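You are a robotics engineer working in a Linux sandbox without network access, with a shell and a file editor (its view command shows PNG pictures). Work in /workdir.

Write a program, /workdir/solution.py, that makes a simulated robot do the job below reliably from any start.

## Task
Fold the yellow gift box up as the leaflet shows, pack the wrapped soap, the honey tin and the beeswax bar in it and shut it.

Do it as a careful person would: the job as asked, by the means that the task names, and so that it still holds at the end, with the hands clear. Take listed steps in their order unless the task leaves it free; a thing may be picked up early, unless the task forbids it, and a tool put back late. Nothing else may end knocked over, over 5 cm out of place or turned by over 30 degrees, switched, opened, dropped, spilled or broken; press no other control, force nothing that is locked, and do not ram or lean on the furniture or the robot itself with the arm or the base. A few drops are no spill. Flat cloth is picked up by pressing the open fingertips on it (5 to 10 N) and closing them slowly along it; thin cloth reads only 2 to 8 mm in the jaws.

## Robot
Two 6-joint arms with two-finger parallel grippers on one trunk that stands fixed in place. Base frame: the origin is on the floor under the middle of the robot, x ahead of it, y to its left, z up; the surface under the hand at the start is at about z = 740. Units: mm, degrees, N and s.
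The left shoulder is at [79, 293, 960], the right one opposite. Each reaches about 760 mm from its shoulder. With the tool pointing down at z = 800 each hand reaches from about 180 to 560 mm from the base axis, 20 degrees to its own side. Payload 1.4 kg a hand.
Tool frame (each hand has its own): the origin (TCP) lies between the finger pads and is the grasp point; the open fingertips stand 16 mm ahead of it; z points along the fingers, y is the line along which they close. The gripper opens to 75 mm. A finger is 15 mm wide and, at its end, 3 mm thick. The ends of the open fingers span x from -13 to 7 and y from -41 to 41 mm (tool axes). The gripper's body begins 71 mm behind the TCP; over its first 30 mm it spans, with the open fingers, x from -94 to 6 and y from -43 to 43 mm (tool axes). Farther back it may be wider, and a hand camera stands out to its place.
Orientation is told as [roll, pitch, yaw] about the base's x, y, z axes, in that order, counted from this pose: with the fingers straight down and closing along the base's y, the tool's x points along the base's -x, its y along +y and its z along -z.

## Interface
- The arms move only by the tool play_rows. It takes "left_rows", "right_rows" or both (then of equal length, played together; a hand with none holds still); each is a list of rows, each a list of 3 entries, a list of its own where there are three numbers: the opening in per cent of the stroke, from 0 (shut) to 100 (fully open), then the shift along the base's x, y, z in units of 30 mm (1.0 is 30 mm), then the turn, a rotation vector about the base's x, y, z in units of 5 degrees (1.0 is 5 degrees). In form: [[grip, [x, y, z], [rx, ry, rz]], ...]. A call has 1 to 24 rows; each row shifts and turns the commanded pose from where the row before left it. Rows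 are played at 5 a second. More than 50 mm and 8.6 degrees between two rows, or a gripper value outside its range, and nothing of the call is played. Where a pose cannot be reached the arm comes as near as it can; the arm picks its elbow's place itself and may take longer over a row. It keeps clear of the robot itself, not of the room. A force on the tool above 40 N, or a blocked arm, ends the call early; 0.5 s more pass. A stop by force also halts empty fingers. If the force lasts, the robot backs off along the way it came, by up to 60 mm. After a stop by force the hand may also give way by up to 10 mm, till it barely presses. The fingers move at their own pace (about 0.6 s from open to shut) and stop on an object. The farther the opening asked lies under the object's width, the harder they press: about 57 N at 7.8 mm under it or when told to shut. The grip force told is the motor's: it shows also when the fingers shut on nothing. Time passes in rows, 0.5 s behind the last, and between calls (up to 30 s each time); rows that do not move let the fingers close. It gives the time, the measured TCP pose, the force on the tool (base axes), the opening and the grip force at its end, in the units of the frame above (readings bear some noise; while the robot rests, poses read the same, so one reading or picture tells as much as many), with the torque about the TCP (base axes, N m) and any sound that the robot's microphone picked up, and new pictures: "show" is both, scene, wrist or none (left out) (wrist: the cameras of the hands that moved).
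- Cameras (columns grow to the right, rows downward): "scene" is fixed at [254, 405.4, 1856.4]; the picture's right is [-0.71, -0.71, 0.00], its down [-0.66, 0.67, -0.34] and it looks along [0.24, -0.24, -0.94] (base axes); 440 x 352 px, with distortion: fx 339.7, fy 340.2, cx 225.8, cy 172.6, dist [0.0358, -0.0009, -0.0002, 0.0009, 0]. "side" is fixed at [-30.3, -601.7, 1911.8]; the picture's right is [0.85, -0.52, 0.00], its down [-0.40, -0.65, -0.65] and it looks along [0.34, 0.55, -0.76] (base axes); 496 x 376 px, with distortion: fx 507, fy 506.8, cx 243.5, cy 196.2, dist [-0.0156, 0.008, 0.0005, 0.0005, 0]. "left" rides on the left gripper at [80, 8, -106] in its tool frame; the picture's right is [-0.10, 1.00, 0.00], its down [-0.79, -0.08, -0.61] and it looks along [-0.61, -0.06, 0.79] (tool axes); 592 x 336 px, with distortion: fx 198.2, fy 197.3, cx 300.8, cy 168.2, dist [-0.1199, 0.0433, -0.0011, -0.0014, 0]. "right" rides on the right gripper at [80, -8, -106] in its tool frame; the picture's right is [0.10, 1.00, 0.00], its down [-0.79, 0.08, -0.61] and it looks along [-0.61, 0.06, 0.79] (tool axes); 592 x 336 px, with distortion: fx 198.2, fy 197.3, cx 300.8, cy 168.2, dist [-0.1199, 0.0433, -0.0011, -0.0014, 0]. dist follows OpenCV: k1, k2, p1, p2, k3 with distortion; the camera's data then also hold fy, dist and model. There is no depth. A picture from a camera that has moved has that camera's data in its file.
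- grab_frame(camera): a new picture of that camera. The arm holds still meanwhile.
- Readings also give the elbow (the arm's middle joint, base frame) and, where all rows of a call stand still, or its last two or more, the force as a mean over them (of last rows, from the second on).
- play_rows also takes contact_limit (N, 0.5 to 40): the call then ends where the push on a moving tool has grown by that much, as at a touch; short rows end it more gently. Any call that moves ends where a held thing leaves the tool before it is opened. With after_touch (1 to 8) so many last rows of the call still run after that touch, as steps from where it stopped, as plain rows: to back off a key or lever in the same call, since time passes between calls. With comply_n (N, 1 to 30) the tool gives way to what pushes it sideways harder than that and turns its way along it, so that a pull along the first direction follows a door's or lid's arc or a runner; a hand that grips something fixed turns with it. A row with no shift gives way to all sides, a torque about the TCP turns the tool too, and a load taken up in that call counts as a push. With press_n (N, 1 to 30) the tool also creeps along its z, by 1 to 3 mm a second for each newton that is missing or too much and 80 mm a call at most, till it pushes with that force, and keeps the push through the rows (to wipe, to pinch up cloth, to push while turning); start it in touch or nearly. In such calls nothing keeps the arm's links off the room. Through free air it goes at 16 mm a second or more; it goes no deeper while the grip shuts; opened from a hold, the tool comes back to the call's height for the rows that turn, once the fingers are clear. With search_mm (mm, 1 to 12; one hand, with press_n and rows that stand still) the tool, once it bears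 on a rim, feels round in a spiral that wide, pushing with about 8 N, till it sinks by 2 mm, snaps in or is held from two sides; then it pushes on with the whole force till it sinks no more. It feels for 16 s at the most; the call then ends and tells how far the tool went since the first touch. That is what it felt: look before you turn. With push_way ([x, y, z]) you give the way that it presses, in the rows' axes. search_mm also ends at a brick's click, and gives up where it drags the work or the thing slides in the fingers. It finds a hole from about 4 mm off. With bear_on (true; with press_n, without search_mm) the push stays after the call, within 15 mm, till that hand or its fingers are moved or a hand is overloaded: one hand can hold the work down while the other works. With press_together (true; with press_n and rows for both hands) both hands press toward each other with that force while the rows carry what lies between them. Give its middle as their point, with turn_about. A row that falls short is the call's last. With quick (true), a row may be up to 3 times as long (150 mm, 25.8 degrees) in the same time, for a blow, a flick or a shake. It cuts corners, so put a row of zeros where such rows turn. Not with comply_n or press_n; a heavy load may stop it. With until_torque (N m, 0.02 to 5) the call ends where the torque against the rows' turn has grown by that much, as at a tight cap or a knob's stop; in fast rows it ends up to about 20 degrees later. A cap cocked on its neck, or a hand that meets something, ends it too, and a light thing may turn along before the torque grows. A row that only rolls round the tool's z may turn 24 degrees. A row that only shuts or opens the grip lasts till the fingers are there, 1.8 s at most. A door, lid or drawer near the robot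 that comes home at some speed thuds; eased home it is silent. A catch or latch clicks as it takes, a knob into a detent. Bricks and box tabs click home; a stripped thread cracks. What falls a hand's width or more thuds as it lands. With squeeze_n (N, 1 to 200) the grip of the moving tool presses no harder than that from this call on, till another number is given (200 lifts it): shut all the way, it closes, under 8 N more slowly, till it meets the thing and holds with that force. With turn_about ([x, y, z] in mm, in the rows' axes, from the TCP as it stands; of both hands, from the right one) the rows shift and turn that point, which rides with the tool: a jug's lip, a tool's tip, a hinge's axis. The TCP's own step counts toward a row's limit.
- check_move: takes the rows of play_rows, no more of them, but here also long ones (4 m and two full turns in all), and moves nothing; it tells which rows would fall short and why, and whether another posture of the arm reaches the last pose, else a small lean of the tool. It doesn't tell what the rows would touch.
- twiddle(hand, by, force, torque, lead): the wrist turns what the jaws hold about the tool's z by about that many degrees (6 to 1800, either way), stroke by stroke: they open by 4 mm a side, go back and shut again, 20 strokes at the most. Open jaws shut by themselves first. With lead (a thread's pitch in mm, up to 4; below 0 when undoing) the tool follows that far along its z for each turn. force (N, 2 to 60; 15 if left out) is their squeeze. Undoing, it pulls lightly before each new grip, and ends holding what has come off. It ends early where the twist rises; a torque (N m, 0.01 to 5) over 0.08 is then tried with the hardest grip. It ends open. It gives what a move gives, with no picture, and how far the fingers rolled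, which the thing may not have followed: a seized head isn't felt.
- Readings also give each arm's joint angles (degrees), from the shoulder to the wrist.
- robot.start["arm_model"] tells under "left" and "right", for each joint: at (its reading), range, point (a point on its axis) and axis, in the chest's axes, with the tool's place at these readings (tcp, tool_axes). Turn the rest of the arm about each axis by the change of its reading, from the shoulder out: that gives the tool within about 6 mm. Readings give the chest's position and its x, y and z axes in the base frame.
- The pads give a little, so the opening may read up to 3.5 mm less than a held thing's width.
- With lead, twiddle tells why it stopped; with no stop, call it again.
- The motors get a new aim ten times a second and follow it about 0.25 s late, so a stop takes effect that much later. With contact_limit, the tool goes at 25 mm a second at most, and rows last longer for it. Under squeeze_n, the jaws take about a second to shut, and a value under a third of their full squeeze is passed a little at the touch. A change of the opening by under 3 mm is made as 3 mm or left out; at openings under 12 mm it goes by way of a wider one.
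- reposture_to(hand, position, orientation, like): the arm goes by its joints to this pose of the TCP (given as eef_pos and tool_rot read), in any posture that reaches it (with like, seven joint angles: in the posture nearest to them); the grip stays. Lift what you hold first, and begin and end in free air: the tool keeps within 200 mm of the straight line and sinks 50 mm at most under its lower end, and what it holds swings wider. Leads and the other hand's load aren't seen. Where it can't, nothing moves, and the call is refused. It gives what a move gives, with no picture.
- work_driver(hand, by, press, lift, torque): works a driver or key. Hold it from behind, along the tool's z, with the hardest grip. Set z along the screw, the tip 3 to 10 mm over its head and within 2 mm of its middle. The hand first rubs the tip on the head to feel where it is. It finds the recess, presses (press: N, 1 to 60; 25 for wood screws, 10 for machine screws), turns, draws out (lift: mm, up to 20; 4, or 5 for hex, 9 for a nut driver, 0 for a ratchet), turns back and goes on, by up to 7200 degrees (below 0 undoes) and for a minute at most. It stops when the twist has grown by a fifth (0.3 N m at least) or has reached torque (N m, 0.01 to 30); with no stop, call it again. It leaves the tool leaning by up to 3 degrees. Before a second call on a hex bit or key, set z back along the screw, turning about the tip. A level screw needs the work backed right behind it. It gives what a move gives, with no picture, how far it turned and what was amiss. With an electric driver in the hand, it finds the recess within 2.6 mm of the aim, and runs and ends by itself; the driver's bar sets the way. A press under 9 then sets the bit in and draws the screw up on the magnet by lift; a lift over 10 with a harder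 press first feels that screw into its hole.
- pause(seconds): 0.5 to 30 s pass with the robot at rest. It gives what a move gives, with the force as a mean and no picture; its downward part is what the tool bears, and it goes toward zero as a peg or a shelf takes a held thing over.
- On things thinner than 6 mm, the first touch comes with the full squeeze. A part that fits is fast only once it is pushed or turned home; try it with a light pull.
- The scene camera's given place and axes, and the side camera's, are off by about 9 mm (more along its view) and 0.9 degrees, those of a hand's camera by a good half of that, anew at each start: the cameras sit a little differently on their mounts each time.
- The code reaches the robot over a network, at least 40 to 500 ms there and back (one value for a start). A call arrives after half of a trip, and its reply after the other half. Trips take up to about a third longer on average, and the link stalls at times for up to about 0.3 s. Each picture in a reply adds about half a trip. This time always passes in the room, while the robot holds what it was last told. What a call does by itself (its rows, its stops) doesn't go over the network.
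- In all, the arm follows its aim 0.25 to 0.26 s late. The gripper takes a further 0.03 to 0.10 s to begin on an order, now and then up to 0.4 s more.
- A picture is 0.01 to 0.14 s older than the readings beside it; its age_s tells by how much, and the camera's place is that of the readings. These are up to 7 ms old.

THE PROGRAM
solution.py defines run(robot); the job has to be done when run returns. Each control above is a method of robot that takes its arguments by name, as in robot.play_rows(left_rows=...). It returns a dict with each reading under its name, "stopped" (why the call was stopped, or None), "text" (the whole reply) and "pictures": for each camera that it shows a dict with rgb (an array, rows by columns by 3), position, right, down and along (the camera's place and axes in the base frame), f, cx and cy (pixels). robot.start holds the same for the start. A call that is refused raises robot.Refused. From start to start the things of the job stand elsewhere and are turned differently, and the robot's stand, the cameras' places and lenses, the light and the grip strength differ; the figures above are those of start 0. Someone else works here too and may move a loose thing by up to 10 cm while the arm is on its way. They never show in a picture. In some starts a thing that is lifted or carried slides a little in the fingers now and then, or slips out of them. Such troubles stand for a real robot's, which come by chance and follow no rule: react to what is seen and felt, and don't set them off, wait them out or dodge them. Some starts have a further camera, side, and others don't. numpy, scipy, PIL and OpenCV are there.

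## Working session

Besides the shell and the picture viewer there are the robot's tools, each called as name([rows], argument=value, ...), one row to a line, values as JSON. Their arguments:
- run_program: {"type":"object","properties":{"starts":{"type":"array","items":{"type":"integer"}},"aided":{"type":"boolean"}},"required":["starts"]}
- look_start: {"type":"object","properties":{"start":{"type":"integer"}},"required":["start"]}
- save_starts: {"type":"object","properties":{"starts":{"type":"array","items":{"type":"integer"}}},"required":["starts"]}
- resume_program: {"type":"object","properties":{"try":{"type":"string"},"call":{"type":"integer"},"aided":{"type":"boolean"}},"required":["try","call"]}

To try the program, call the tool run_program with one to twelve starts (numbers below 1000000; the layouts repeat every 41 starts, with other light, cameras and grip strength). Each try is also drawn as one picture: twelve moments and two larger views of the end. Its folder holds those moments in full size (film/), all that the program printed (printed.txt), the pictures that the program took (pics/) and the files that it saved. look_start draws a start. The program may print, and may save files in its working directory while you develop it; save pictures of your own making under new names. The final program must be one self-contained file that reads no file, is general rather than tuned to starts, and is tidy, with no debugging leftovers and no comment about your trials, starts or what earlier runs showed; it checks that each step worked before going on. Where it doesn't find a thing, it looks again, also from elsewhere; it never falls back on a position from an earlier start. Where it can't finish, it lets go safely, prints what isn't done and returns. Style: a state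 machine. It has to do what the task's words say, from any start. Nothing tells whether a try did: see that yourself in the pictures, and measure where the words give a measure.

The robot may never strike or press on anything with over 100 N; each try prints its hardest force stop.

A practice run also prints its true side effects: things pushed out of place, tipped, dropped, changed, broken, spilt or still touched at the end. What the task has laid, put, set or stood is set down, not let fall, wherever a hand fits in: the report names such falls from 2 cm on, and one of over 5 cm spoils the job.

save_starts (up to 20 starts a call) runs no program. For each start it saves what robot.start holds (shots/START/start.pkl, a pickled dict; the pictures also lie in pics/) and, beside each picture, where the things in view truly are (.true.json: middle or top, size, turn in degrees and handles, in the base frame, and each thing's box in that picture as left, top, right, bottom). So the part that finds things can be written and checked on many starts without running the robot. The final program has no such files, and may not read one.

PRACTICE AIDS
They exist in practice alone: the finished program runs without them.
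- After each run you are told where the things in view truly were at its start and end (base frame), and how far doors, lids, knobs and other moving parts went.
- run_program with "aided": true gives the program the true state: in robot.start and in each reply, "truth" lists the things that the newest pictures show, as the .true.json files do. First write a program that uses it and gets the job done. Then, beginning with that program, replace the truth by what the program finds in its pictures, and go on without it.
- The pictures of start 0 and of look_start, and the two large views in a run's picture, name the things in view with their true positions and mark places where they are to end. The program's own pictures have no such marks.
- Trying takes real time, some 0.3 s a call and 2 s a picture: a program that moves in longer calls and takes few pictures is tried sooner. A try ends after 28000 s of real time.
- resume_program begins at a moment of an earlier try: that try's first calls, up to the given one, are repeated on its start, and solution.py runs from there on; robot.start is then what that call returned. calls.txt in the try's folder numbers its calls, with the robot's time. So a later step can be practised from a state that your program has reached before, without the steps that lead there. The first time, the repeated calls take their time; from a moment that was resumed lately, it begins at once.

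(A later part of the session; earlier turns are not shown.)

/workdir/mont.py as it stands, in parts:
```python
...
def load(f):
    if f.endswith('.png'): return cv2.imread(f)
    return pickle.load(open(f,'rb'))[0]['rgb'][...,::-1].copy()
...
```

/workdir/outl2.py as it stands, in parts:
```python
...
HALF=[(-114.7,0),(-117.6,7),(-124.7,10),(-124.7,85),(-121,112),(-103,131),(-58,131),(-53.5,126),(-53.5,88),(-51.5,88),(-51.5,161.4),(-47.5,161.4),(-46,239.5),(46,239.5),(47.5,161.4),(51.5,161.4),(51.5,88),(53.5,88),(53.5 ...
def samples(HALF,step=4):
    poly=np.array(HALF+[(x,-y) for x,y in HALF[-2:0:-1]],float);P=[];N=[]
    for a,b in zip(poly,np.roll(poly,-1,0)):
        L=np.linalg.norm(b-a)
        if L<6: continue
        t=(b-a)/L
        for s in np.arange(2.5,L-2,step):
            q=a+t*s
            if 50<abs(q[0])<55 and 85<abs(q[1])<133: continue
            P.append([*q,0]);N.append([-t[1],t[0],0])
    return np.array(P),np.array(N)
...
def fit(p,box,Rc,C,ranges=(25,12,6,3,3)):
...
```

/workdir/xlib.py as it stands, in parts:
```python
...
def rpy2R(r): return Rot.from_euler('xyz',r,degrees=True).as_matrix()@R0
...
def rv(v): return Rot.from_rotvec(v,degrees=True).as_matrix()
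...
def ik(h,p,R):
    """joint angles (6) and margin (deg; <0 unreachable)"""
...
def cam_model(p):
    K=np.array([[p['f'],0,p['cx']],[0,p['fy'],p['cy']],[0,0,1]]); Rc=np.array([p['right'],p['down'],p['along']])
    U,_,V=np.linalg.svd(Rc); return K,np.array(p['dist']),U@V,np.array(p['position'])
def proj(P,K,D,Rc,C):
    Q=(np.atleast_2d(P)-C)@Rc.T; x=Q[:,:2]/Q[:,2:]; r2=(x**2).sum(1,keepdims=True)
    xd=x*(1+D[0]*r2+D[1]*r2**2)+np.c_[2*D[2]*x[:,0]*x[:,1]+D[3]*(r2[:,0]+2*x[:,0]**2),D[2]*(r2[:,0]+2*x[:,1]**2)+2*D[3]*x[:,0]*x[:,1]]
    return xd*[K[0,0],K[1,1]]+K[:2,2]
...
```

run_program(starts=[0,12,27], aided=true)

```text
start 0: the program ran to its end; ended at 203 s after 137 calls; force stops 0; side effects: none; picture: runs/006_start0/film.png
truly, at the start (base frame, mm): yellow gift box middle [371.0, 201.0, 741.0], turned -100.0 degrees; wrapped soap middle [510.0, -228.0, 756.0], turned -108.0 degrees; yellow gift box inside top [375.0, 200.0, 743.0], turned -100.0 degrees; honey tin middle [338.0, -181.0, 757.0], turned -105.0 degrees; beeswax bar middle [425.0, -204.0, 756.0], turned -101.0 degrees; goods board middle [425.0, -204.0, 744.0], turned -105.0 degrees; yellow gift box front wall middle [284.0, 216.0, 741.0], turned to 0.0 degrees (shut 90.0, open 0.0); yellow gift box back wall middle [458.0, 186.0, 741.0], turned to -0.0 degrees (shut 90.0, open 0.0); yellow gift box right outer wall middle [349.0, 78.0, 741.0], turned to -0.0 degrees (shut 90.0, open 0.0); yellow gift box right front ear middle [267.0, 110.0, 741.0], turned to -0.0 degrees (shut 90.0, open 0.0); yellow gift box right back ear middle [437.0, 80.0, 741.0], turned to 0.0 degrees (shut 90.0, open 0.0); yellow gift box left front ear middle [304.0, 322.0, 741.0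], turned to -0.0 degrees (shut 90.0, open 0.0); yellow gift box left outer wall middle [392.0, 324.0, 741.0], turned to -0.0 degrees (shut 90.0, open 0.0); yellow gift box right wall top middle [342.0, 39.0, 741.0], turned to 0.0 degrees (shut 90.0, open 0.0); yellow gift box left back ear middle [474.0, 292.0, 741.0], turned to 0.0 degrees (shut 90.0, open 0.0); yellow gift box left wall top middle [399.0, 363.0, 741.0], turned to 0.0 degrees (shut 90.0, open 0.0)
truly, at the end (base frame, mm): yellow gift box middle [375.0, 208.0, 741.0], turned -100.0 degrees; wrapped soap middle [510.0, -228.0, 756.0], turned -108.0 degrees; yellow gift box inside top [379.0, 207.0, 743.0], turned -100.0 degrees; honey tin middle [338.0, -181.0, 757.0], turned -105.0 degrees; beeswax bar middle [425.0, -204.0, 756.0], turned -101.0 degrees; yellow gift box left front ear middle [309.0, 329.0, 742.0], turned to 0.0 degrees (shut 90.0, open 0.0); yellow gift box left inner wall middle [411.0, 408.0, 742.0], turned to 0.0 degrees (shut 90.0, open 0.0); yellow gift box left wall top middle [404.0, 370.0, 741.0], turned to 0.0 degrees (shut 90.0, open 0.0); yellow gift box left outer wall middle [397.0, 331.0, 741.0], turned to -0.0 degrees (shut 90.0, open 0.0); yellow gift box front wall middle [289.0, 223.0, 742.0], turned to 0.0 degrees (shut 90.0, open 0.0); goods board middle [425.0, -204.0, 744.0], turned -105.0 degrees; yellow gift box left back ear middle [479.0, 298.0, 742.0], turned to 0.0 degrees (shut 90.0, open 0.0); yellow gift box right front ear middle [271.0, 117.0, 742.0], turned to 0.0 degrees (shut 90.0, open 0.0); yellow gift box back wall middle [462.0, 192.0, 742.0], turned to 0.0 degrees (shut 90.0, open 0.0)
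truly, parts that move: yellow gift box front wall turns from 90 (shut) to 0 (open) degrees: 0 at the start, 0 to 0 on the way, 0 at the end; yellow gift box back wall turns from 90 (shut) to 0 (open) degrees: -0 at the start, -0 to -0 on the way, 0 at the end; yellow gift box right outer wall turns from 90 (shut) to 0 (open) degrees: -0 at the start, -0 to -0 on the way, 0 at the end; yellow gift box right front ear turns from 90 (shut) to 0 (open) degrees: -0 at the start, -0 to -0 on the way, 0 at the end; yellow gift box right back ear turns from 90 (shut) to 0 (open) degrees: 0 at the start, 0 to 0 on the way, 0 at the end; yellow gift box left front ear turns from 90 (shut) to 0 (open) degrees: -0 at the start, -0 to -0 on the way, 0 at the end; yellow gift box left outer wall turns from 90 (shut) to 0 (open) degrees: -0 at the start, -0 to -0 on the way, -0 at the end; yellow gift box right wall top turns from 90 (shut) to 0 (open) degrees: 0 at the start, 0 to 0 on the way, 0 at the end
left 36 [ 2.3 -0.1  1.9] [0.1, 0.5, 0.7]
left 32 [1.2 0.1 1.9] [0.6, -0.1, 0.3]
left 28 [ 1.4 -0.5  1.5] [-0.4, 0.3, 0.7]
left 24 [ 1.4 -0.1  1.8] [1.0, -1.0, 0.7]
left 20 [ 2.  -0.6  2.2] [2.6, -0.8, 0.1]
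left 16 [ 1.4 -0.4  3.1] [-1.2, 1.0, 1.2]
left 12 [ 1.4 -0.4  6.7] [-1.0, -0.1, 4.3]
left 8 [ 1.3 -0.2 10.2] [-1.8, 1.0, 6.6]
left 4 [ 1.3 -0.1 13.8] [-3.3, 0.6, 10.9]
left 0 [ 1.5  0.1 17.6] [-4.5, 1.9, 14.6]
left -4 [ 1.5  0.1 21.2] [-4.0, 1.4, 17.8]
left -8 [ 1.5 -0.3 24.5] [-4.7, 1.7, 19.7]
right 36 [-0.1  1.7  4.1] [-2.2, -2.1, 0.7]
right 32 [0.  1.8 5. ] [-1.7, -2.9, 1.0]
right 28 [0.5 1.6 5.5] [-1.1, -0.3, 2.3]
right 24 [-0.3  1.5  5.2] [0.8, 1.4, 1.2]
right 20 [0.1 1.9 6. ] [1.1, 1.4, 1.4]
right 16 [ 0.7  3.1 10. ] [-0.2, 1.2, 1.9]
right 12 [ 1.6  3.9 13.9] [-0.3, -0.9, 2.7]
right 8 [ 2.2  5.3 18. ] [-0.5, -0.3, 2.6]
right 4 [ 3.1  6.1 21.3] [-4.4, -5.8, 5.4]
right 0 [ 3.2  9.3 24.9] [-3.1, -3.4, 4.5]
right -4 [ 4.9 10.6 28.5] [-1.9, -4.0, 9.6]
right -8 [ 5.8 12.1 33. ] [-2.5, -5.0, 7.0]

start 12: the program ran to its end; ended at 213 s after 137 calls; force stops 0; side effects: none; picture: runs/006_start12/film.png
truly, at the start (base frame, mm): yellow gift box middle [366.0, 196.0, 741.0], turned -82.0 degrees; wrapped soap middle [643.0, -233.0, 756.0], turned -116.0 degrees; yellow gift box inside top [370.0, 196.0, 743.0], turned -82.0 degrees; honey tin middle [479.0, -163.0, 757.0], turned -113.0 degrees; beeswax bar middle [562.0, -199.0, 756.0], turned -109.0 degrees; yellow gift box right front ear middle [296.0, 76.0, 741.0], turned to -0.0 degrees (shut 90.0, open 0.0); yellow gift box front wall middle [279.0, 183.0, 741.0], turned to -0.0 degrees (shut 90.0, open 0.0); yellow gift box right outer wall middle [384.0, 72.0, 741.0], turned to -0.0 degrees (shut 90.0, open 0.0); yellow gift box right wall top middle [390.0, 32.0, 741.0], turned to 0.0 degrees (shut 90.0, open 0.0); yellow gift box right inner wall middle [396.0, -6.0, 741.0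], turned to 0.0 degrees (shut 90.0, open 0.0); yellow gift box right back ear middle [467.0, 102.0, 741.0], turned to 0.0 degrees (shut 90.0, open 0.0); yellow gift box back wall middle [453.0, 208.0, 741.0], turned to -0.0 degrees (shut 90.0, open 0.0); yellow gift box left front ear middle [265.0, 289.0, 741.0], turned to -0.0 degrees (shut 90.0, open 0.0); yellow gift box left outer wall middle [348.0, 319.0, 741.0], turned to -0.0 degrees (shut 90.0, open 0.0); yellow gift box left back ear middle [436.0, 315.0, 741.0], turned to 0.0 degrees (shut 90.0, open 0.0); yellow gift box left wall top middle [342.0, 359.0, 741.0], turned to 0.0 degrees (shut 90.0, open 0.0)
truly, at the end (base frame, mm): yellow gift box middle [372.0, 205.0, 742.0], turned -82.0 degrees; wrapped soap middle [643.0, -233.0, 756.0], turned -116.0 degrees; yellow gift box inside top [376.0, 205.0, 743.0], turned -82.0 degrees; honey tin middle [479.0, -163.0, 757.0], turned -113.0 degrees; beeswax bar middle [562.0, -199.0, 756.0], turned -109.0 degrees; yellow gift box left inner wall middle [343.0, 406.0, 742.0], turned to 0.0 degrees (shut 90.0, open 0.0); yellow gift box left wall top middle [349.0, 368.0, 742.0], turned to 0.0 degrees (shut 90.0, open 0.0); yellow gift box left front ear middle [271.0, 299.0, 742.0], turned to 0.0 degrees (shut 90.0, open 0.0); yellow gift box left outer wall middle [354.0, 328.0, 742.0], turned to 0.0 degrees (shut 90.0, open 0.0); yellow gift box left back ear middle [442.0, 323.0, 742.0], turned to 0.0 degrees (shut 90.0, open 0.0); yellow gift box front wall middle [285.0, 192.0, 742.0], turned to 0.0 degrees (shut 90.0, open 0.0); yellow gift box back wall middle [459.0, 217.0, 741.0], turned to -0.0 degrees (shut 90.0, open 0.0); yellow gift box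 left lid wing middle [529.0, 332.0, 742.0], turned to 0.0 degrees (shut 90.0, open 0.0)
truly, parts that move: yellow gift box right front ear turns from 90 (shut) to 0 (open) degrees: -0 at the start, -0 to -0 on the way, 0 at the end; yellow gift box front wall turns from 90 (shut) to 0 (open) degrees: -0 at the start, -0 to -0 on the way, 0 at the end; yellow gift box right outer wall turns from 90 (shut) to 0 (open) degrees: -0 at the start, -0 to -0 on the way, -0 at the end; yellow gift box right wall top turns from 90 (shut) to 0 (open) degrees: 0 at the start, 0 to 0 on the way, 0 at the end; yellow gift box right inner wall turns from 90 (shut) to 0 (open) degrees: 0 at the start, 0 to 0 on the way, -0 at the end; yellow gift box right back ear turns from 90 (shut) to 0 (open) degrees: 0 at the start, 0 to 0 on the way, 0 at the end; yellow gift box back wall turns from 90 (shut) to 0 (open) degrees: -0 at the start, -0 to -0 on the way, -0 at the end; yellow gift box left front ear turns from 90 (shut) to 0 (open) degrees: -0 at the start, -0 to -0 on the way, 0 at the end
left 36 [ 0.8 -0.1  1.4] [0.3, 0.5, 1.2]
left 32 [ 1.2 -0.3  1.5] [-0.1, -0.2, 0.1]
left 28 [ 1.  -0.7  1.8] [0.7, 0.6, 1.2]
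left 24 [ 0.6 -0.6  1.8] [2.3, -0.5, -0.1]
left 20 [ 0.8 -0.9  2.4] [0.0, 0.5, 0.5]
left 16 [ 1.  -0.6  4.3] [-0.1, 0.3, 3.5]
left 12 [ 0.8 -1.   7.8] [-0.5, 1.1, 8.6]
left 8 [ 0.8 -1.1 11.4] [-3.2, 1.1, 9.2]
left 4 [ 0.8 -0.9 15.1] [-2.3, 0.5, 12.5]
left 0 [ 1.2 -0.7 18.6] [-2.5, 1.5, 14.0]
left -4 [ 1.2 -0.6 22.2] [-5.2, 1.5, 19.4]
left -8 [ 1.  -0.4 26.1] [-4.1, 0.2, 20.2]
right 36 [1.6 1.8 4.5] [0.6, 1.2, 1.1]
right 32 [1.8 2.1 3.7] [0.0, -0.9, 0.0]
right 28 [-0.1  2.5  3.8] [-3.5, -6.1, 3.3]
right 24 [0.9 2.1 5.7] [2.5, 5.3, 0.5]
right 20 [1.7 3.4 9.2] [-0.5, 0.9, 1.8]
right 16 [ 2.5  4.1 13.1] [-1.4, -1.6, 2.2]
right 12 [ 3.5  6.  17. ] [1.3, 2.4, 2.4]
right 8 [ 3.8  7.2 20.6] [-3.7, -6.4, 5.2]
right 4 [ 5.   8.7 24.4] [-2.5, -3.8, 5.5]
right 0 [ 5.8 10.7 28.3] [-2.2, -4.0, 5.8]
right -4 [ 7.  12.2 31.7] [-4.3, -7.6, 9.4]
right -8 [ 9.  15.1 35.8] [-2.9, -5.6, 7.1]

start 27: the program ran to its end; ended at 207 s after 140 calls; force stops 0; side effects: none; picture: runs/006_start27/film.png
truly, at the start (base frame, mm): yellow gift box middle [375.0, 217.0, 741.0], turned -93.0 degrees; wrapped soap middle [522.0, -208.0, 756.0], turned -119.0 degrees; yellow gift box inside top [379.0, 217.0, 743.0], turned -93.0 degrees; honey tin middle [363.0, -129.0, 757.0], turned -116.0 degrees; beeswax bar middle [443.0, -169.0, 756.0], turned -112.0 degrees; yellow gift box front wall middle [287.0, 222.0, 741.0], turned to 0.0 degrees (shut 90.0, open 0.0); yellow gift box right front ear middle [282.0, 115.0, 741.0], turned to -0.0 degrees (shut 90.0, open 0.0); yellow gift box right outer wall middle [367.0, 92.0, 741.0], turned to -0.0 degrees (shut 90.0, open 0.0); yellow gift box back wall middle [463.0, 212.0, 741.0], turned to -0.0 degrees (shut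 90.0, open 0.0); yellow gift box left front ear middle [295.0, 330.0, 741.0], turned to -0.0 degrees (shut 90.0, open 0.0); yellow gift box left outer wall middle [383.0, 342.0, 741.0], turned to -0.0 degrees (shut 90.0, open 0.0); yellow gift box right back ear middle [455.0, 104.0, 741.0], turned to 0.0 degrees (shut 90.0, open 0.0); yellow gift box right wall top middle [365.0, 52.0, 741.0], turned to 0.0 degrees (shut 90.0, open 0.0); yellow gift box left back ear middle [468.0, 319.0, 741.0], turned to 0.0 degrees (shut 90.0, open 0.0); yellow gift box left wall top middle [385.0, 382.0, 741.0], turned to 0.0 degrees (shut 90.0, open 0.0); yellow gift box right inner wall middle [363.0, 14.0, 741.0], turned to 0.0 degrees (shut 90.0, open 0.0)
truly, at the end (base frame, mm): yellow gift box middle [379.0, 224.0, 742.0], turned -94.0 degrees; wrapped soap middle [522.0, -208.0, 756.0], turned -119.0 degrees; yellow gift box inside top [383.0, 224.0, 743.0], turned -94.0 degrees; honey tin middle [363.0, -129.0, 757.0], turned -116.0 degrees; beeswax bar middle [443.0, -169.0, 756.0], turned -112.0 degrees; yellow gift box left front ear middle [300.0, 337.0, 742.0], turned to 0.0 degrees (shut 90.0, open 0.0); yellow gift box left inner wall middle [393.0, 427.0, 742.0], turned to 0.0 degrees (shut 90.0, open 0.0); yellow gift box left wall top middle [390.0, 389.0, 742.0], turned to 0.0 degrees (shut 90.0, open 0.0); yellow gift box left outer wall middle [388.0, 349.0, 742.0], turned to 0.0 degrees (shut 90.0, open 0.0); yellow gift box front wall middle [292.0, 230.0, 742.0], turned to 0.0 degrees (shut 90.0, open 0.0); yellow gift box left back ear middle [473.0, 326.0, 742.0], turned to 0.0 degrees (shut 90.0, open 0.0); goods board middle [443.0, -169.0, 744.0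], turned -116.0 degrees; yellow gift box right front ear middle [286.0, 122.0, 742.0], turned to 0.0 degrees (shut 90.0, open 0.0); yellow gift box back wall middle [467.0, 218.0, 742.0], turned to -0.0 degrees (shut 90.0, open 0.0)
truly, parts that move: yellow gift box front wall turns from 90 (shut) to 0 (open) degrees: 0 at the start, 0 to 0 on the way, 0 at the end; yellow gift box right front ear turns from 90 (shut) to 0 (open) degrees: -0 at the start, -0 to -0 on the way, 0 at the end; yellow gift box right outer wall turns from 90 (shut) to 0 (open) degrees: -0 at the start, -0 to -0 on the way, 0 at the end; yellow gift box back wall turns from 90 (shut) to 0 (open) degrees: -0 at the start, -0 to -0 on the way, -0 at the end; yellow gift box left front ear turns from 90 (shut) to 0 (open) degrees: -0 at the start, -0 to -0 on the way, 0 at the end; yellow gift box left outer wall turns from 90 (shut) to 0 (open) degrees: -0 at the start, -0 to -0 on the way, 0 at the end; yellow gift box right back ear turns from 90 (shut) to 0 (open) degrees: 0 at the start, 0 to 0 on the way, 0 at the end; yellow gift box right wall top turns from 90 (shut) to 0 (open) degrees: 0 at the start, 0 to 0 on the way, -0 at the end
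left 36 [ 0.8 -1.3  2.7] [0.8, 0.5, 0.5]
left 32 [ 0.  -0.8  2.8] [0.0, -0.8, 1.2]
left 28 [ 0.1 -1.1  2.8] [0.7, 0.1, 1.3]
left 24 [ 0.2 -0.8  2.6] [-0.9, -0.4, 1.1]
left 20 [ 0.5 -0.9  2.4] [0.8, 0.7, 0.6]
left 16 [ 1.1 -0.8  3.1] [1.5, -0.1, 2.1]
left 12 [ 1.  -0.8  6.7] [-1.0, 0.1, 5.0]
left 8 [ 1.1 -0.1 10.3] [-0.9, -0.1, 8.7]
left 4 [ 1.1 -0.4 14.1] [-2.9, -0.7, 10.2]
left 0 [ 0.8 -0.5 17.8] [-4.2, 0.3, 14.1]
left -4 [ 0.8 -0.5 21.5] [-5.1, 0.3, 17.1]
left -8 [ 1.  -0.6 25.2] [-4.8, 1.7, 20.7]
right 36 [0.4 1.5 1.9] [1.9, 1.6, 1.5]
right 32 [0.7 1.4 3.4] [0.6, 0.2, 0.4]
right 28 [0.3 2.4 4.4] [3.1, 6.6, -0.1]
right 24 [0.4 1.3 4.3] [-0.5, -0.8, 2.4]
right 20 [0.4 0.9 4.3] [-5.6, -8.2, 1.7]
right 16 [1.8 1.4 7.9] [-6.4, -10.3, 3.8]
right 12 [ 1.8  3.2 12. ] [-0.2, -0.3, 1.4]
right 8 [ 2.1  4.  15.8] [-1.9, -2.6, 2.3]
right 4 [ 3.   5.6 19.7] [-2.7, -4.1, 4.2]
right 0 [ 4.1  8.3 23.3] [-4.9, -8.8, 3.5]
right -4 [ 5.8  9.9 27.5] [-1.0, -1.6, 5.2]
right -8 [ 7.3 11.8 31.2] [0.0, 1.4, 4.2]
```

```bash
cd /workdir
cat > fing.py <<'E'
from xlib import *
import glob
from scipy.optimize import least_squares
from scipy.ndimage import map_coordinates
OUTZ=np.array([13,9,5,0,-5,-10,-16,-22,-28,-34,-40,-46.]);OUT=np.interp(-OUTZ,[-16,13,55],[2.5,7,24])
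INZ=np.array([8,3,-3,-9,-15,-21,-27,-33,-39.]);INX=np.interp(-INZ,[-14,17,35,50],[-8,-22,-35,-47])
def model(sh,gap):
    xf,tipz,tipy=sh[:3];out=sh[3:3+len(OUTZ)];inx=sh[3+len(OUTZ):]
    P=[];T=[];S=[]
    for s in(-1,1):
        a=np.c_[np.full(len(OUTZ),xf),s*(gap/2+out),OUTZ];P+=list(a);T+=list(np.gradient(a,axis=0));S+=[[0,s,0]]*len(a)
        a=np.c_[inx,np.full(len(INZ),s*gap/2),INZ];P+=list(a);T+=list(np.gradient(a,axis=0));S+=[[0,-s,0]]*len(a)
        P.append([xf,s*(gap/2+tipy),tipz]);T.append([0,1,0]);S.append([0,0,1])
    P=np.array(P);use=np.ones(len(P),bool)
    if gap<60: use[np.abs(P[:,1])==gap/2]=False
    return P,np.array(T,float),np.array(S,float),use
def item(p,rd,h):
    K,D,Rc,C=cam_model(p);R=rpy2R(rd[h+'_tool_rot']);Rc=Rc@R;C=R.T@(C-rd[h+'_eef_pos'])
    sg=1 if h=='left' else -1
    C=np.array([80,8*sg,-106.]); a=np.array([-.6097,-.058*sg,.7905]);r=np.array([-.097*sg,.995,0]);a/=np.linalg.norm(a);r-=a*(r@a);r/=np.linalg.norm(r)
    return dict(K=K,D=D,Rc=np.array([r,np.cross(a,r),a]),C=C,gap=rd[h+'_finger_gap'],L=cv2.GaussianBlur(p['rgb'][...,0].astype(np.float32),(0,0),.6))
def pj(it,m,P): return proj(P,it['K'],it['D'],it['Rc']@rv(m[:3]).T,it['C']+m[3:])
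def measure(it,m,sh,r):
    P,T,S,use=model(sh,it['gap']);uv=pj(it,m,P);t=pj(it,m,P+.1*T)-uv;n=np.c_[t[:,1],-t[:,0]];n/=np.linalg.norm(n,axis=1,keepdims=True)
    n*=np.sign(((pj(it,m,P+S)-uv)*n).sum(1))[:,None]
    s=np.arange(-r-1,r+1.01,.1);xy=uv[:,None]+s[None,:,None]*n[:,None]
    v=map_coordinates(it['L'],[xy[...,1],xy[...,0]],order=1,mode='nearest')
    g=(v[:,20:]-v[:,:-20])*(v[:,:-20]<110);k=g.argmax(1)
    it['tgt']=uv+s[10:-10][k][:,None]*n;it['n']=n;it['ok']=use&(g.max(1)>25)
def res(it,m,sh): return ((pj(it,m,model(sh,it['gap'])[0])-it['tgt'])*it['n']).sum(1)*it['ok']
PR=np.array([.4,.4,.4,3,3,3])
def fitm(its,m,sh,rs):
    for r in rs:
        for it in its: measure(it,m,sh,r)
        m=least_squares(lambda m:np.r_[np.concatenate([res(it,m,sh) for it in its])/max(.5,r/4),m/PR*.7],m,loss='soft_l1').x
    return m
if __name__=='__main__':
    G=[]
    for r in sorted(glob.glob('runs/006*')):
        for h in('left','right'):
            G.append([item(*pickle.load(open(f,'rb'))[:2],h) for f in sorted(glob.glob(r+'/cal_%s0[0-7].pkl'%h))])
    for i in range(40):
        s=pickle.load(open('shots/%d/start.pkl'%i,'rb'))
        for h in('left','right'): G.append([item(s['pictures'][h],s,h)])
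    sh=np.r_[6.5,16,1.2,OUT,INX];M=[np.zeros(6)]*len(G)
    for k in range(8):
        M=[fitm(g,m,sh,(20,10,4,2) if k<2 else (2,)) for g,m in zip(G,M)]
        def f(v):
            return np.r_[np.concatenate([res(it,m+v[:6],v[6:]) for g,m in zip(G,M) for it in g])*2,(np.array(M)+v[:6]).mean(0)/PR*9]
        o=least_squares(f,np.r_[np.zeros(6),sh],loss='soft_l1',max_nfev=6);sh=o.x[6:];M=[m+o.x[:6] for m in M]
        print(k,np.round(np.mean(M,0),2).tolist(),np.round(np.std(M,0),2).tolist(),np.round(np.std(o.fun)/2,2))
    print(sh[:3],sh[3:15],sh[15:]);print(np.array(M[:6]));pickle.dump((sh,M),open('fing.pkl','wb'))
E
time python3 fing.py
```

```text
0 [-0.1, -0.01, 0.03, -2.44, 0.11, -2.39] [0.28, 0.48, 0.25, 4.3, 2.84, 5.28] 0.47
1 [-0.09, 0.09, 0.03, -1.64, 0.11, -0.59] [0.28, 0.35, 0.3, 4.23, 2.92, 5.25] 0.4
2 [-0.1, 0.03, -0.01, 10.95, 0.04, 0.38] [0.29, 0.3, 0.32, 4.33, 2.89, 5.23] 0.42
3 [-0.08, 0.03, 0.05, -3.0, 0.17, 2.27] [0.29, 0.28, 0.41, 4.34, 3.01, 5.23] 0.33
4 [-0.09, -0.01, 0.01, 1.02, 0.08, -0.27] [0.28, 0.29, 0.34, 4.32, 2.92, 5.25] 0.33
5 [-0.09, -0.02, 0.04, -1.31, 0.13, -0.01] [0.28, 0.3, 0.36, 4.33, 2.93, 5.21] 0.32
6 [-0.07, 0.02, 0.05, -0.03, 0.19, 0.17] [0.28, 0.29, 0.35, 4.34, 2.93, 5.22] 0.31
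7 [-0.07, 0.04, 0.05, -0.0, 0.2, -0.11] [0.28, 0.29, 0.36, 4.33, 2.94, 5.21] 0.31
[  9.7  12.1 -59.9] [16.   2.1  2.8  3.7  4.6  5.5  6.7  9.1 11.6 14.1 16.6 19.1] [ -6.8 -11.3 -16.2 -20.1 -24.1 -27.9 -32.  -35.9 -40.1]
[[-0.2 -0.2 -0.  -2.8  1.5  1.4]
 [-0.2 -0.5 -0.2 -8.6  2.9  3.7]
 [-0.1  0.2 -0.4  8.6 -3.4  2.7]
 [ 0.3  0.1  0.1  5.5 -0.6 -4.7]
 [-0.2 -0.5  0.2  1.4  3.3  2.1]
 [-0.4  0.1 -0.6  3.1 -0.6 -7.6]]
real	0m30.146s
user	0m32.593s
sys	0m0.240s
```

```bash
cd /workdir; sed -i 's/xf,tipz,tipy=sh\[:3\]/xf,tipz,tipy=sh[0],sh[1],1.0/; s/C=np.array(\[80,8\*sg,-106.\])/C=np.array([79.9,8*sg,-106.5])/; s/(np.array(M)+v\[:6\]).mean(0)\/PR\*9\]/(np.array(M)+v[:6]).mean(0)\/PR*9,v[8]-1]/' fing.py
python3 - <<'E'
import re
s=open('/workdir/fing.py').read()
s=s[:s.index("    for k in range(8):")]+'''
    from scipy.sparse import lil_matrix
    for k in range(3):
        M=[fitm(g,m,sh,(20,10,4,2) if k<2 else (2,)) for g,m in zip(G,M)]
        ns=len(sh)
        def f(v):
            return np.concatenate([np.r_[np.concatenate([res(it,v[ns+6*i:ns+6*i+6],v[:ns]) for it in g])*3,v[ns+6*i:ns+6*i+6]/[.4,.4,.4,4.5,3,5]] for i,g in enumerate(G)]+[[v[2]-1]])
        n=[44*len(g)+6 for g in G];J=lil_matrix((sum(n)+1,ns+6*len(G)));J[:,:ns]=1;a=0
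        for i,q in enumerate(n): J[a:a+q,ns+6*i:ns+6*i+6]=1;a+=q
        o=least_squares(f,np.r_[sh,np.ravel(M)],loss='soft_l1',jac_sparsity=J,max_nfev=25,x_scale='jac');sh=o.x[:ns];M=list(o.x[ns:].reshape(-1,6))
        print(k,np.round(np.mean(M,0),2).tolist(),np.round(np.std(M,0),2).tolist(),np.round(np.std(o.fun)/3,2))
        print(sh[:3],sh[3:15],sh[15:])
    print(np.array(M[:6]));print(np.array(M)[[6,7,30,31,60,61]]);pickle.dump((sh,M),open('fing.pkl','wb'))
'''
open('/workdir/fing.py','w').write(s)
E
time python3 fing.py
```

```text
0 [-0.08, 0.12, 0.06, -0.05, 0.2, 0.68] [0.27, 0.28, 0.41, 4.32, 2.97, 5.28] 0.33
[ 9.4 11.   1. ] [ 1.6  2.4  3.1  4.   4.9  5.7  7.1  9.5 12.  14.5 17.  19.5] [ -7.4 -11.  -15.7 -19.7 -23.8 -28.2 -32.3 -36.2 -40.5]
1 [-0.1, 0.09, 0.01, -0.02, 0.08, 0.17] [0.28, 0.29, 0.32, 4.33, 2.84, 5.24] 0.32
[ 9.5 10.5  1. ] [ 0.4  2.2  2.9  3.8  4.7  5.5  6.8  9.1 11.6 14.1 16.6 19.1] [ -6.8 -11.2 -16.2 -20.  -24.  -27.9 -32.  -35.9 -40.2]
2 [-0.1, 0.08, -0.01, -0.01, 0.03, -0.18] [0.29, 0.3, 0.32, 4.33, 2.84, 5.25] 0.32
[ 9.5 10.2  1. ] [-1.5  2.1  2.8  3.7  4.6  5.5  6.7  9.  11.5 14.  16.5 19. ] [ -6.4 -10.9 -15.9 -19.8 -23.8 -27.7 -31.8 -35.7 -39.9]
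[[-0.2 -0.1 -0.  -3.1  1.5  1.3]
 [-0.2 -0.3 -0.2 -8.8  3.   3.4]
 [-0.1  0.3 -0.4  8.4 -3.4  2.7]
 [ 0.3  0.5  0.   4.9 -0.7 -5. ]
 [-0.2 -0.3  0.2  1.2  3.4  1.9]
 [-0.4  0.4 -0.6  2.6 -0.6 -7.8]]
[[-0.  -0.1  0.2 -2.8  2.1  1.4]
 [-0.1 -0.3 -0.1 -8.4  2.9  2.9]
 [ 0.   0.3 -0.1  8.6 -2.5  2.9]
 [ 0.1  0.3 -0.5  5.2 -2.  -4.6]
 [-0.1 -0.3  0.4  1.3  3.9  1.9]
 [-0.1  0.2 -0.3  3.3  0.5 -8.4]]
real	0m39.703s
user	0m39.756s
sys	0m0.136s
```

```bash
cd /workdir; python3 - <<'E'
s=open('outl2.py').read()
a=s.index('HALF=');b=s.index('def samples')
s=s[:a]+'HALF=[(-114.5,0),(-117.3,7),(-124.2,10),(-124.2,85),(-122,85),(-121,108),(-106,131.3),(-58,131.3),(-53.5,126),(-53.5,88),(-51,88),(-51,166),(-47.3,166),(-45,239.3),(45,239.3),(47.3,166),(51,166),(51,88),(53.5,88),(53.5,126),(58,131.3),(106,131.3),(121,108),(122,86),(127,86),(137,111),(153,130),(168,139.5),(186,140.5),(193,139.5),(214,80),(224,77),(224,73),(276,70),(285,62),(289,52),(289,0)]\n'+s[b:]
open('outl2.py','w').write(s)
E
cat > cal1.py <<'E'
from outl2 import *
import fing
sh,M=pickle.load(open('fing.pkl','rb'))
def boxpose(truth):
    th={t['name'][16:]:t for t in truth};c=np.array(th['']['centre'])
    return c,th['']['yaw']+90
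k=0;OUT={}
for r in sorted(glob.glob('runs/006*')):
    st=int(r.split('start')[1]);th={}
    for f in glob.glob('shots/%d/pics/*.true.json'%st):
        for t in json.load(open(f))['things']: th[t['name'][16:]]=t
    d=np.array(th['left wall top']['centre'])-th['right wall top']['centre'];box=(*th['']['centre'][:2],math.degrees(math.atan2(d[1],d[0]))-90)
    for h in('left','right'):
        m=M[k];k+=1;print(r,h,box);rows=[]
        for f in sorted(glob.glob(r+'/cal_%s*.pkl'%h)):
            p,rd,_=pickle.load(open(f,'rb'));it=fing.item(p,rd,h);Rt=it['Rc']@rv(m[:3]).T;Ct=it['C']+m[3:]
            R=rpy2R(rd[h+'_tool_rot']);P=np.array(rd[h+'_eef_pos'])
            Rc,C,n,e=fit(p,box,Rt@R.T,P+R@Ct,(40,25,12,6,3,3))
            R1=Rc.T@Rt;P1=C-R1@Ct+[0,0,.8];q0=ik(h,P,R)[0];q1=ik(h,P1,R1)[0]
            if e<.6: rows.append(np.r_[q0,q1-q0]); print(n,'%.2f'%e,q0.round(0),np.array2string(q1-q0,precision=2),P1-P)
        OUT[st,h]=np.array(rows)
pickle.dump(OUT,open('cal1.pkl','wb'))
E
python3 cal1.py | head -66
```

```text
runs/006_start0 left (425.0, -204.0, -9.97771262015057)
67 0.21 [18. 35. 85. 53. 91. 14.] [ 32.56  56.1  -70.93  31.67  36.73  87.8 ] [ 221.8 -491.4 -152.7]
1 0.00 [ 10.  46.  76.  68.  89. -64.] [  42.48   79.07  -62.39 -139.64   -2.52  -51.01] [  57.4 -499.6  -75.4]
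8 0.02 [  9.  41.  86.  47.  68. -60.] [ 15.51  23.8   -8.93 -40.95  32.85 101.79] [  90.9 -136.  -122.7]
runs/006_start0 right (425.0, -204.0, -9.97771262015057)
2 0.00 [43. 69. 37. 74. 69. 69.] [ -24.23   60.31  -23.01 -179.63  -47.85 -184.24] [ 171.1 -106.7  -80.9]
1 0.00 [46. 71. 38. 51. 83. 71.] [ -0.44   9.45 -16.86  12.89  -4.42   1.28] [-12.9  -1.6  -9.9]
26 0.26 [48. 52. 60. 49. 86. 61.] [ -8.71   2.36  32.69 -52.46  24.69  -5.7 ] [ 114.2 -107.7 -123.9]
6 0.09 [46. 38. 76. 53. 82. 38.] [-11.47  54.35 -62.27  34.    76.78  50.74] [ 226.5 -182.  -117.5]
1 0.00 [41. 55. 66. 40. 80. 66.] [-0.48  0.85  0.42 -0.41 -3.95  1.58] [-6.5  3.2 -4.1]
1 0.00 [ 53.  38.  93.  26.  96. -19.] [-10.11  34.15 -41.64   0.8   34.09  -0.76] [192.6 -51.2 -49.1]
1 0.00 [ 43.  43.  74.  48.  69. -16.] [ -0.48  18.57 -28.94  37.82 -11.91 -16.89] [-46.2 -17.4  -0.1]
13 0.33 [ 61.  56.  54.  62. 100.   4.] [  3.08   5.46  32.15 -11.59  34.47 -21.21] [   6.3 -159.5  -88.2]
runs/006_start12 left (562.0, -199.0, 8.350752532331413)
100 0.38 [14. 34. 87. 52. 90. 10.] [-93.13  35.25 -73.73  68.53   8.26 -79.68] [-355.6  577.8  106.4]
11 0.08 [ 34.  47.  72.  61. 107.  -3.] [   6.35   87.74  -58.55 -137.99   37.82  -64.45] [ 172.9  -61.2 -265.5]
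1 0.00 [  9.  40.  87.  63.  89. -65.] [ 0.02  0.18 -0.27  0.33  0.26  0.18] [-0.2  0.6  0.3]
20 0.43 [  5.  40.  85.  50.  67. -65.] [ 29.88  53.21 -71.6    4.63 -10.47  48.64] [  57.9 -366.2 -121.9]
199 0.46 [-12.  48.  68.  76.  63. -29.] [-26.1   59.56 -53.81  37.44  -0.9  -39.58] [  35.6  251.3 -247.3]
runs/006_start12 right (562.0, -199.0, 8.350752532331413)
30 0.57 [46. 55. 57. 56. 77. 41.] [-13.3   -6.08  43.04 -60.61  17.46 -12.51] [ 120.9 -126.  -107.3]
113 0.22 [49. 51. 62. 43. 77. 46.] [-204.05   48.16  -47.95  114.13   58.37 -142.62] [-1438.5  -825.3  -128. ]
1 0.00 [42. 62. 54. 46. 80. 66.] [ -45.96   11.73    8.83  -52.21  -18.72 -123.27] [ 288.1 -422.7  -78.4]
80 0.43 [42. 58. 53. 53. 85. 80.] [ 38.42  14.47 -39.29  38.19   3.76  16.13] [-314.6  216.3   69.3]
40 0.12 [60. 66. 47. 35. 91. 82.] [-25.03  29.62 -32.97  98.93  41.43  92.13] [ 237.2 -339.6  -59.7]
2 0.00 [28. 47. 74. 40. 61. 91.] [  -6.01   48.01  -59.85   14.84   24.22 -103.74] [ 256.9  -77.9 -223.9]
29 0.51 [ 59.  57.  53.  62. 100.   2.] [-43.13  35.86 -39.32  62.58   3.25 113.85] [ 599.2 -152.6  -97.4]
runs/006_start27 left (443.0, -169.0, -3.468229258917148)
11 0.16 [-12.  10. 125.  40.  73.  -2.] [  70.81   84.24 -111.68   87.14   29.53 -150.61] [ 184.  -629.2 -123.8]
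3 0.00 [26. 33. 94. 47. 99. 78.] [ -6.28  38.66 -35.32   9.9   15.34  24.62] [  94.9   62.8 -149.6]
33 0.21 [14. 35. 85. 53. 90. 10.] [  71.72  114.71  -71.43 -196.27    8.07 -178.62] [-328.3 -228.9 -134.1]
1 0.00 [-1. 41. 81. 57. 90. 28.] [ 21.82  51.15 -67.46  43.63  31.7   68.21] [  60.6 -106.1 -114.6]
8 0.14 [ 33.  45.  75.  60. 106.  -3.] [ 46.95  49.24 -61.73  14.98  -0.31 167.2 ] [-196.6 -581.2 -173.7]
9 0.03 [  5.  42.  83.  50.  67. -65.] [ 50.66  50.74 -69.5  -12.02  38.87  84.93] [  -9.4 -487.  -106.3]
178 0.40 [-11.  53.  58.  80.  63. -28.] [-12.91  44.03 -44.63  29.01  -1.44 -26.64] [  99.9  151.4 -155.4]
runs/006_start27 right (443.0, -169.0, -3.468229258917148)
1 0.00 [ 53.  43.  83.  31.  97. -20.] [ -5.47  51.09 -69.34  28.93  -7.6  -10.64] [ 118.8   81.1 -149. ]
1 0.00 [ 43.  48.  64.  52.  69. -15.] [   0.8    27.12   18.9   -84.26   19.39 -102.7 ] [ 152.5   42.1 -165.1]
19 0.13 [48. 60. 48. 59. 78. 42.] [-24.88  32.04 -34.26  -3.53  68.18  20.24] [ 400.1 -257.3  -99. ]
1 0.00 [49. 57. 52. 48. 77. 46.] [ -4.12 -25.79  66.35 -94.    22.14  32.28] [ 79.9 -50.   81. ]
49 0.21 [43. 59. 52. 53. 85. 80.] [-30.82 -30.86  91.04 -66.76 -18.86 -76.7 ] [ -99.6 -291.6 -100.9]
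19 0.15 [49. 60. 45. 56. 87. 62.] [-49.9   61.09 -30.96 107.88  -2.43 -27.84] [ 118.4 -421.5 -125.5]
61 0.39 [56. 52. 58. 64. 95. 98.] [ -74.23   67.42  -44.71  148.35  -65.46 -141.41] [ 414.9 -527.   -82.7]
12 0.11 [29. 46. 78. 38. 61. 91.] [   9.41   54.62  -63.89  129.39   36.44 -215.01] [ 54.2 -74.1 -25.4]
numpy/_core/fromnumeric.py:3860: RuntimeWarning: Mean of empty slice.
  return _methods._mean(a, axis=axis, dtype=dtype,
numpy/_core/_methods.py:144: RuntimeWarning: invalid value encountered in scalar divide
  ret = ret.dtype.type(ret / rcount)
```

```bash
cd /workdir; sed -i "s/for t in json.load(open(f))\['things'\]: th\[t\['name'\]\[16:\]\]=t/th.update({t['name'][16:]:t for t in json.load(open(f))['things'] if t['name'].startswith('yellow')})/; s/if e<.6:/if e<.6 and n>110:/" cal1.py; python3 cal1.py 2>&1| head -48
```

```text
runs/006_start0 left (371.0, 201.0, -9.97771262015057)
243 0.51 [ -9.  10. 126.  38.  73.   2.] [ 2.12  1.7  -1.56  0.84  2.27 -0.57] [ 2.2 -2.7 -3.6]
191 0.33 [ 14.  21. 116.  39.  87.  61.] [ 0.38  0.9  -0.35  0.1   2.46 -2.46] [-0.4  6.2 -5.5]
194 0.26 [ -4.  21. 113.  37.  75.  92.] [ 0.99  1.15 -0.34  0.47  2.12 -1.86] [-4.3 -1.  -9. ]
159 0.27 [ -4.  40. 101.  39.  64.  80.] [ 1.08  1.99 -2.57  2.15  2.21 -1.53] [-0.3 -1.9 -7.9]
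193 0.29 [-11.  17. 127.  38.  63.  72.] [ 1.74  1.74 -1.61  0.95  2.31 -0.8 ] [-0.2 -2.8 -7. ]
246 0.47 [ 26.  15. 110.  50.  83.  87.] [-0.07  0.76  0.14  0.23  2.78 -2.75] [-0.3  9.5 -7.9]
213 0.28 [ 28.  21.  99.  63. 101.  79.] [-0.03  0.12  0.59 -0.27  2.76 -2.75] [ 0.4  9.9 -3.1]
193 0.49 [ 30.  32.  95.  47. 100.  83.] [-0.25  0.7  -0.31  0.67  2.54 -3.18] [ 0.8 10.9 -4.3]
198 0.53 [18. 35. 85. 53. 91. 14.] [ 0.35  2.22 -2.99  2.68  1.72 -2.6 ] [ 2.   4.1 -2.4]
216 0.49 [ 37.  46.  73.  62. 106.   1.] [-0.31  2.62 -3.6   2.35  1.8  -3.11] [ 8.5  5.4 -1.2]
176 0.48 [ 10.  46.  76.  68.  89. -64.] [ 1.26  0.64 -0.9   0.97  1.6  -1.53] [ 1.  -3.7  0.6]
128 0.50 [  9.  41.  86.  47.  68. -60.] [ 1.44  2.04 -3.02  2.8   2.23 -1.64] [ 0.8 -3.9 -3.4]
167 0.54 [ -8.  50.  64.  76.  62. -24.] [ 1.76 -0.63  0.62 -0.46  2.14 -0.31] [-1.4 -6.3 -0.6]
runs/006_start0 right (371.0, 201.0, -9.97771262015057)
206 0.58 [30. 64. 52. 63. 55. 69.] [-1.02  2.58 -3.62  2.87  0.37  4.95] [ 9.3 -4.6 -6.1]
220 0.48 [43. 69. 37. 74. 69. 69.] [-1.13  2.68 -3.81  2.75  0.66  5.1 ] [ 9.9 -5.2 -6.9]
156 0.48 [46. 71. 38. 51. 83. 71.] [-0.65  2.27 -3.48  3.06  1.27  5.66] [ 7.5 -5.4 -6.5]
183 0.45 [48. 52. 60. 49. 86. 61.] [-0.49  1.36 -1.81  2.2   1.14  6.03] [ 5.4 -2.7 -4.2]
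206 0.49 [48. 53. 60. 53. 78. 43.] [-0.68  0.57 -0.16  0.85  1.12  5.95] [ 4.5 -3.8 -4.2]
264 0.56 [46. 38. 76. 53. 82. 38.] [-0.99  1.65 -1.82  1.73  0.2   4.78] [ 5.9 -2.  -3.8]
198 0.43 [42. 49. 69. 46. 85. 79.] [-0.83  1.37 -1.06  1.17  0.5   5.33] [ 7.6 -4.4 -6.9]
167 0.48 [41. 55. 66. 40. 80. 66.] [-0.28  1.13 -1.57  2.18  1.16  6.04] [ 3.8 -2.2 -3.9]
139 0.46 [38. 60. 62. 30. 69. 87.] [-0.35  1.38 -1.84  2.31  1.03  5.83] [ 6.1 -3.1 -6.4]
228 0.49 [27. 39. 88. 35. 60. 89.] [-0.68  1.5  -1.1   1.24  0.12  5.31] [ 6.9 -3.4 -6.9]
135 0.33 [41. 44. 95.  5. 76. 86.] [-0.68  0.6  -0.53  1.66  0.99  5.74] [ 6.9 -5.7 -4.6]
197 0.41 [ 53.  38.  93.  26.  96. -19.] [-0.65  1.03 -0.31  0.08  0.25  5.35] [ 0.1 -3.2 -7.2]
213 0.28 [ 59.  37.  87.  32. 106. -15.] [-0.6   1.12 -0.15 -0.11  0.41  5.29] [ 0.8 -2.8 -8.9]
248 0.28 [ 43.  43.  74.  48.  69. -16.] [ 0.02  0.94 -0.93  0.9   0.87  6.1 ] [-2.7  0.2 -2.7]
206 0.52 [ 61.  56.  54.  62. 100.   4.] [-0.84  0.23  1.62 -1.32  0.63  5.46] [ 3.  -4.5 -9.2]
233 0.27 [49. 65. 37. 68. 95. -4.] [-0.26  1.23 -1.04  0.66  0.66  5.82] [-1.  -0.9 -6.2]
runs/006_start12 left (366.0, 196.0, 8.350752532331413)
337 0.51 [ -8.   5. 131.  38.  73.   3.] [-0.61  4.53 -4.11  3.16 -1.35  3.04] [ 6.1 -2.5 -0.5]
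284 0.52 [ 17.   7. 130.  31.  93.   1.] [-2.06  3.79 -3.39  2.96 -1.4   1.91] [ 2.9  3.5 -4.3]
235 0.52 [14. 34. 87. 52. 90. 10.] [-1.23  3.33 -3.99  3.92 -1.11  2.84] [ 0.8  3.  -4.7]
205 0.54 [-0. 36. 90. 54. 90. 29.] [-0.83  3.4  -4.44  3.95 -1.11  2.71] [ 3.3  0.4 -2.8]
242 0.48 [26. 35. 91. 47. 99. 78.] [-2.47  1.94 -1.8   2.89 -1.19  1.29] [ 2.3 14.8 -6.1]
271 0.48 [ 29.  21.  99.  62. 101.  79.] [-2.5   1.88 -1.2   1.88 -0.53  1.46] [ 4.  12.3 -5. ]
321 0.53 [ 26.  20. 103.  52.  84.  86.] [-2.64  2.87 -2.84  3.89 -1.14  1.39] [ 5.8 12.2 -4.3]
269 0.49 [ 15.  22. 115.  39.  86.  62.] [-1.88  2.75 -2.58  3.03 -0.99  1.96] [ 2.7  6.9 -4.2]
201 0.51 [-10.  15. 130.  36.  63.  73.] [-1.44  3.79 -2.83  2.62 -1.52  2.12] [ 5.3  3.9 -3.8]
183 0.50 [ -8.  40. 100.  42.  63.  75.] [-0.75  3.2  -4.41  4.15 -0.6   3.38] [ 7.4  4.2 -3.1]
185 0.49 [  2.   0. 143.   7.  95.  84.] [-2.32  4.42 -3.17  2.36 -2.24  2.23] [  5.3   6.6 -10. ]
264 0.48 [ 40.  13. 121.  31. 115. 107.] [-3.17  1.45  0.02  0.81 -1.18  0.5 ] [  4.7  17.9 -10.4]
210 0.51 [ 34.  47.  72.  61. 107.  -3.] [-2.16  3.07 -3.9   3.47 -1.43  1.55] [ 3.7  9.9 -6.2]
238 0.50 [-12.  48.  68.  76.  63. -29.] [ 0.19  3.28 -5.14  4.12 -1.19  4.59] [ 3.1 -6.9  3. ]
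runs/006_start12 right (366.0, 196.0, 8.350752532331413)
234 0.29 [ 58.  40.  80.  35. 106. -16.] [-1.29  1.62 -0.51  0.31 -2.77  0.33] [  1.7  -3.1 -13.3]
```

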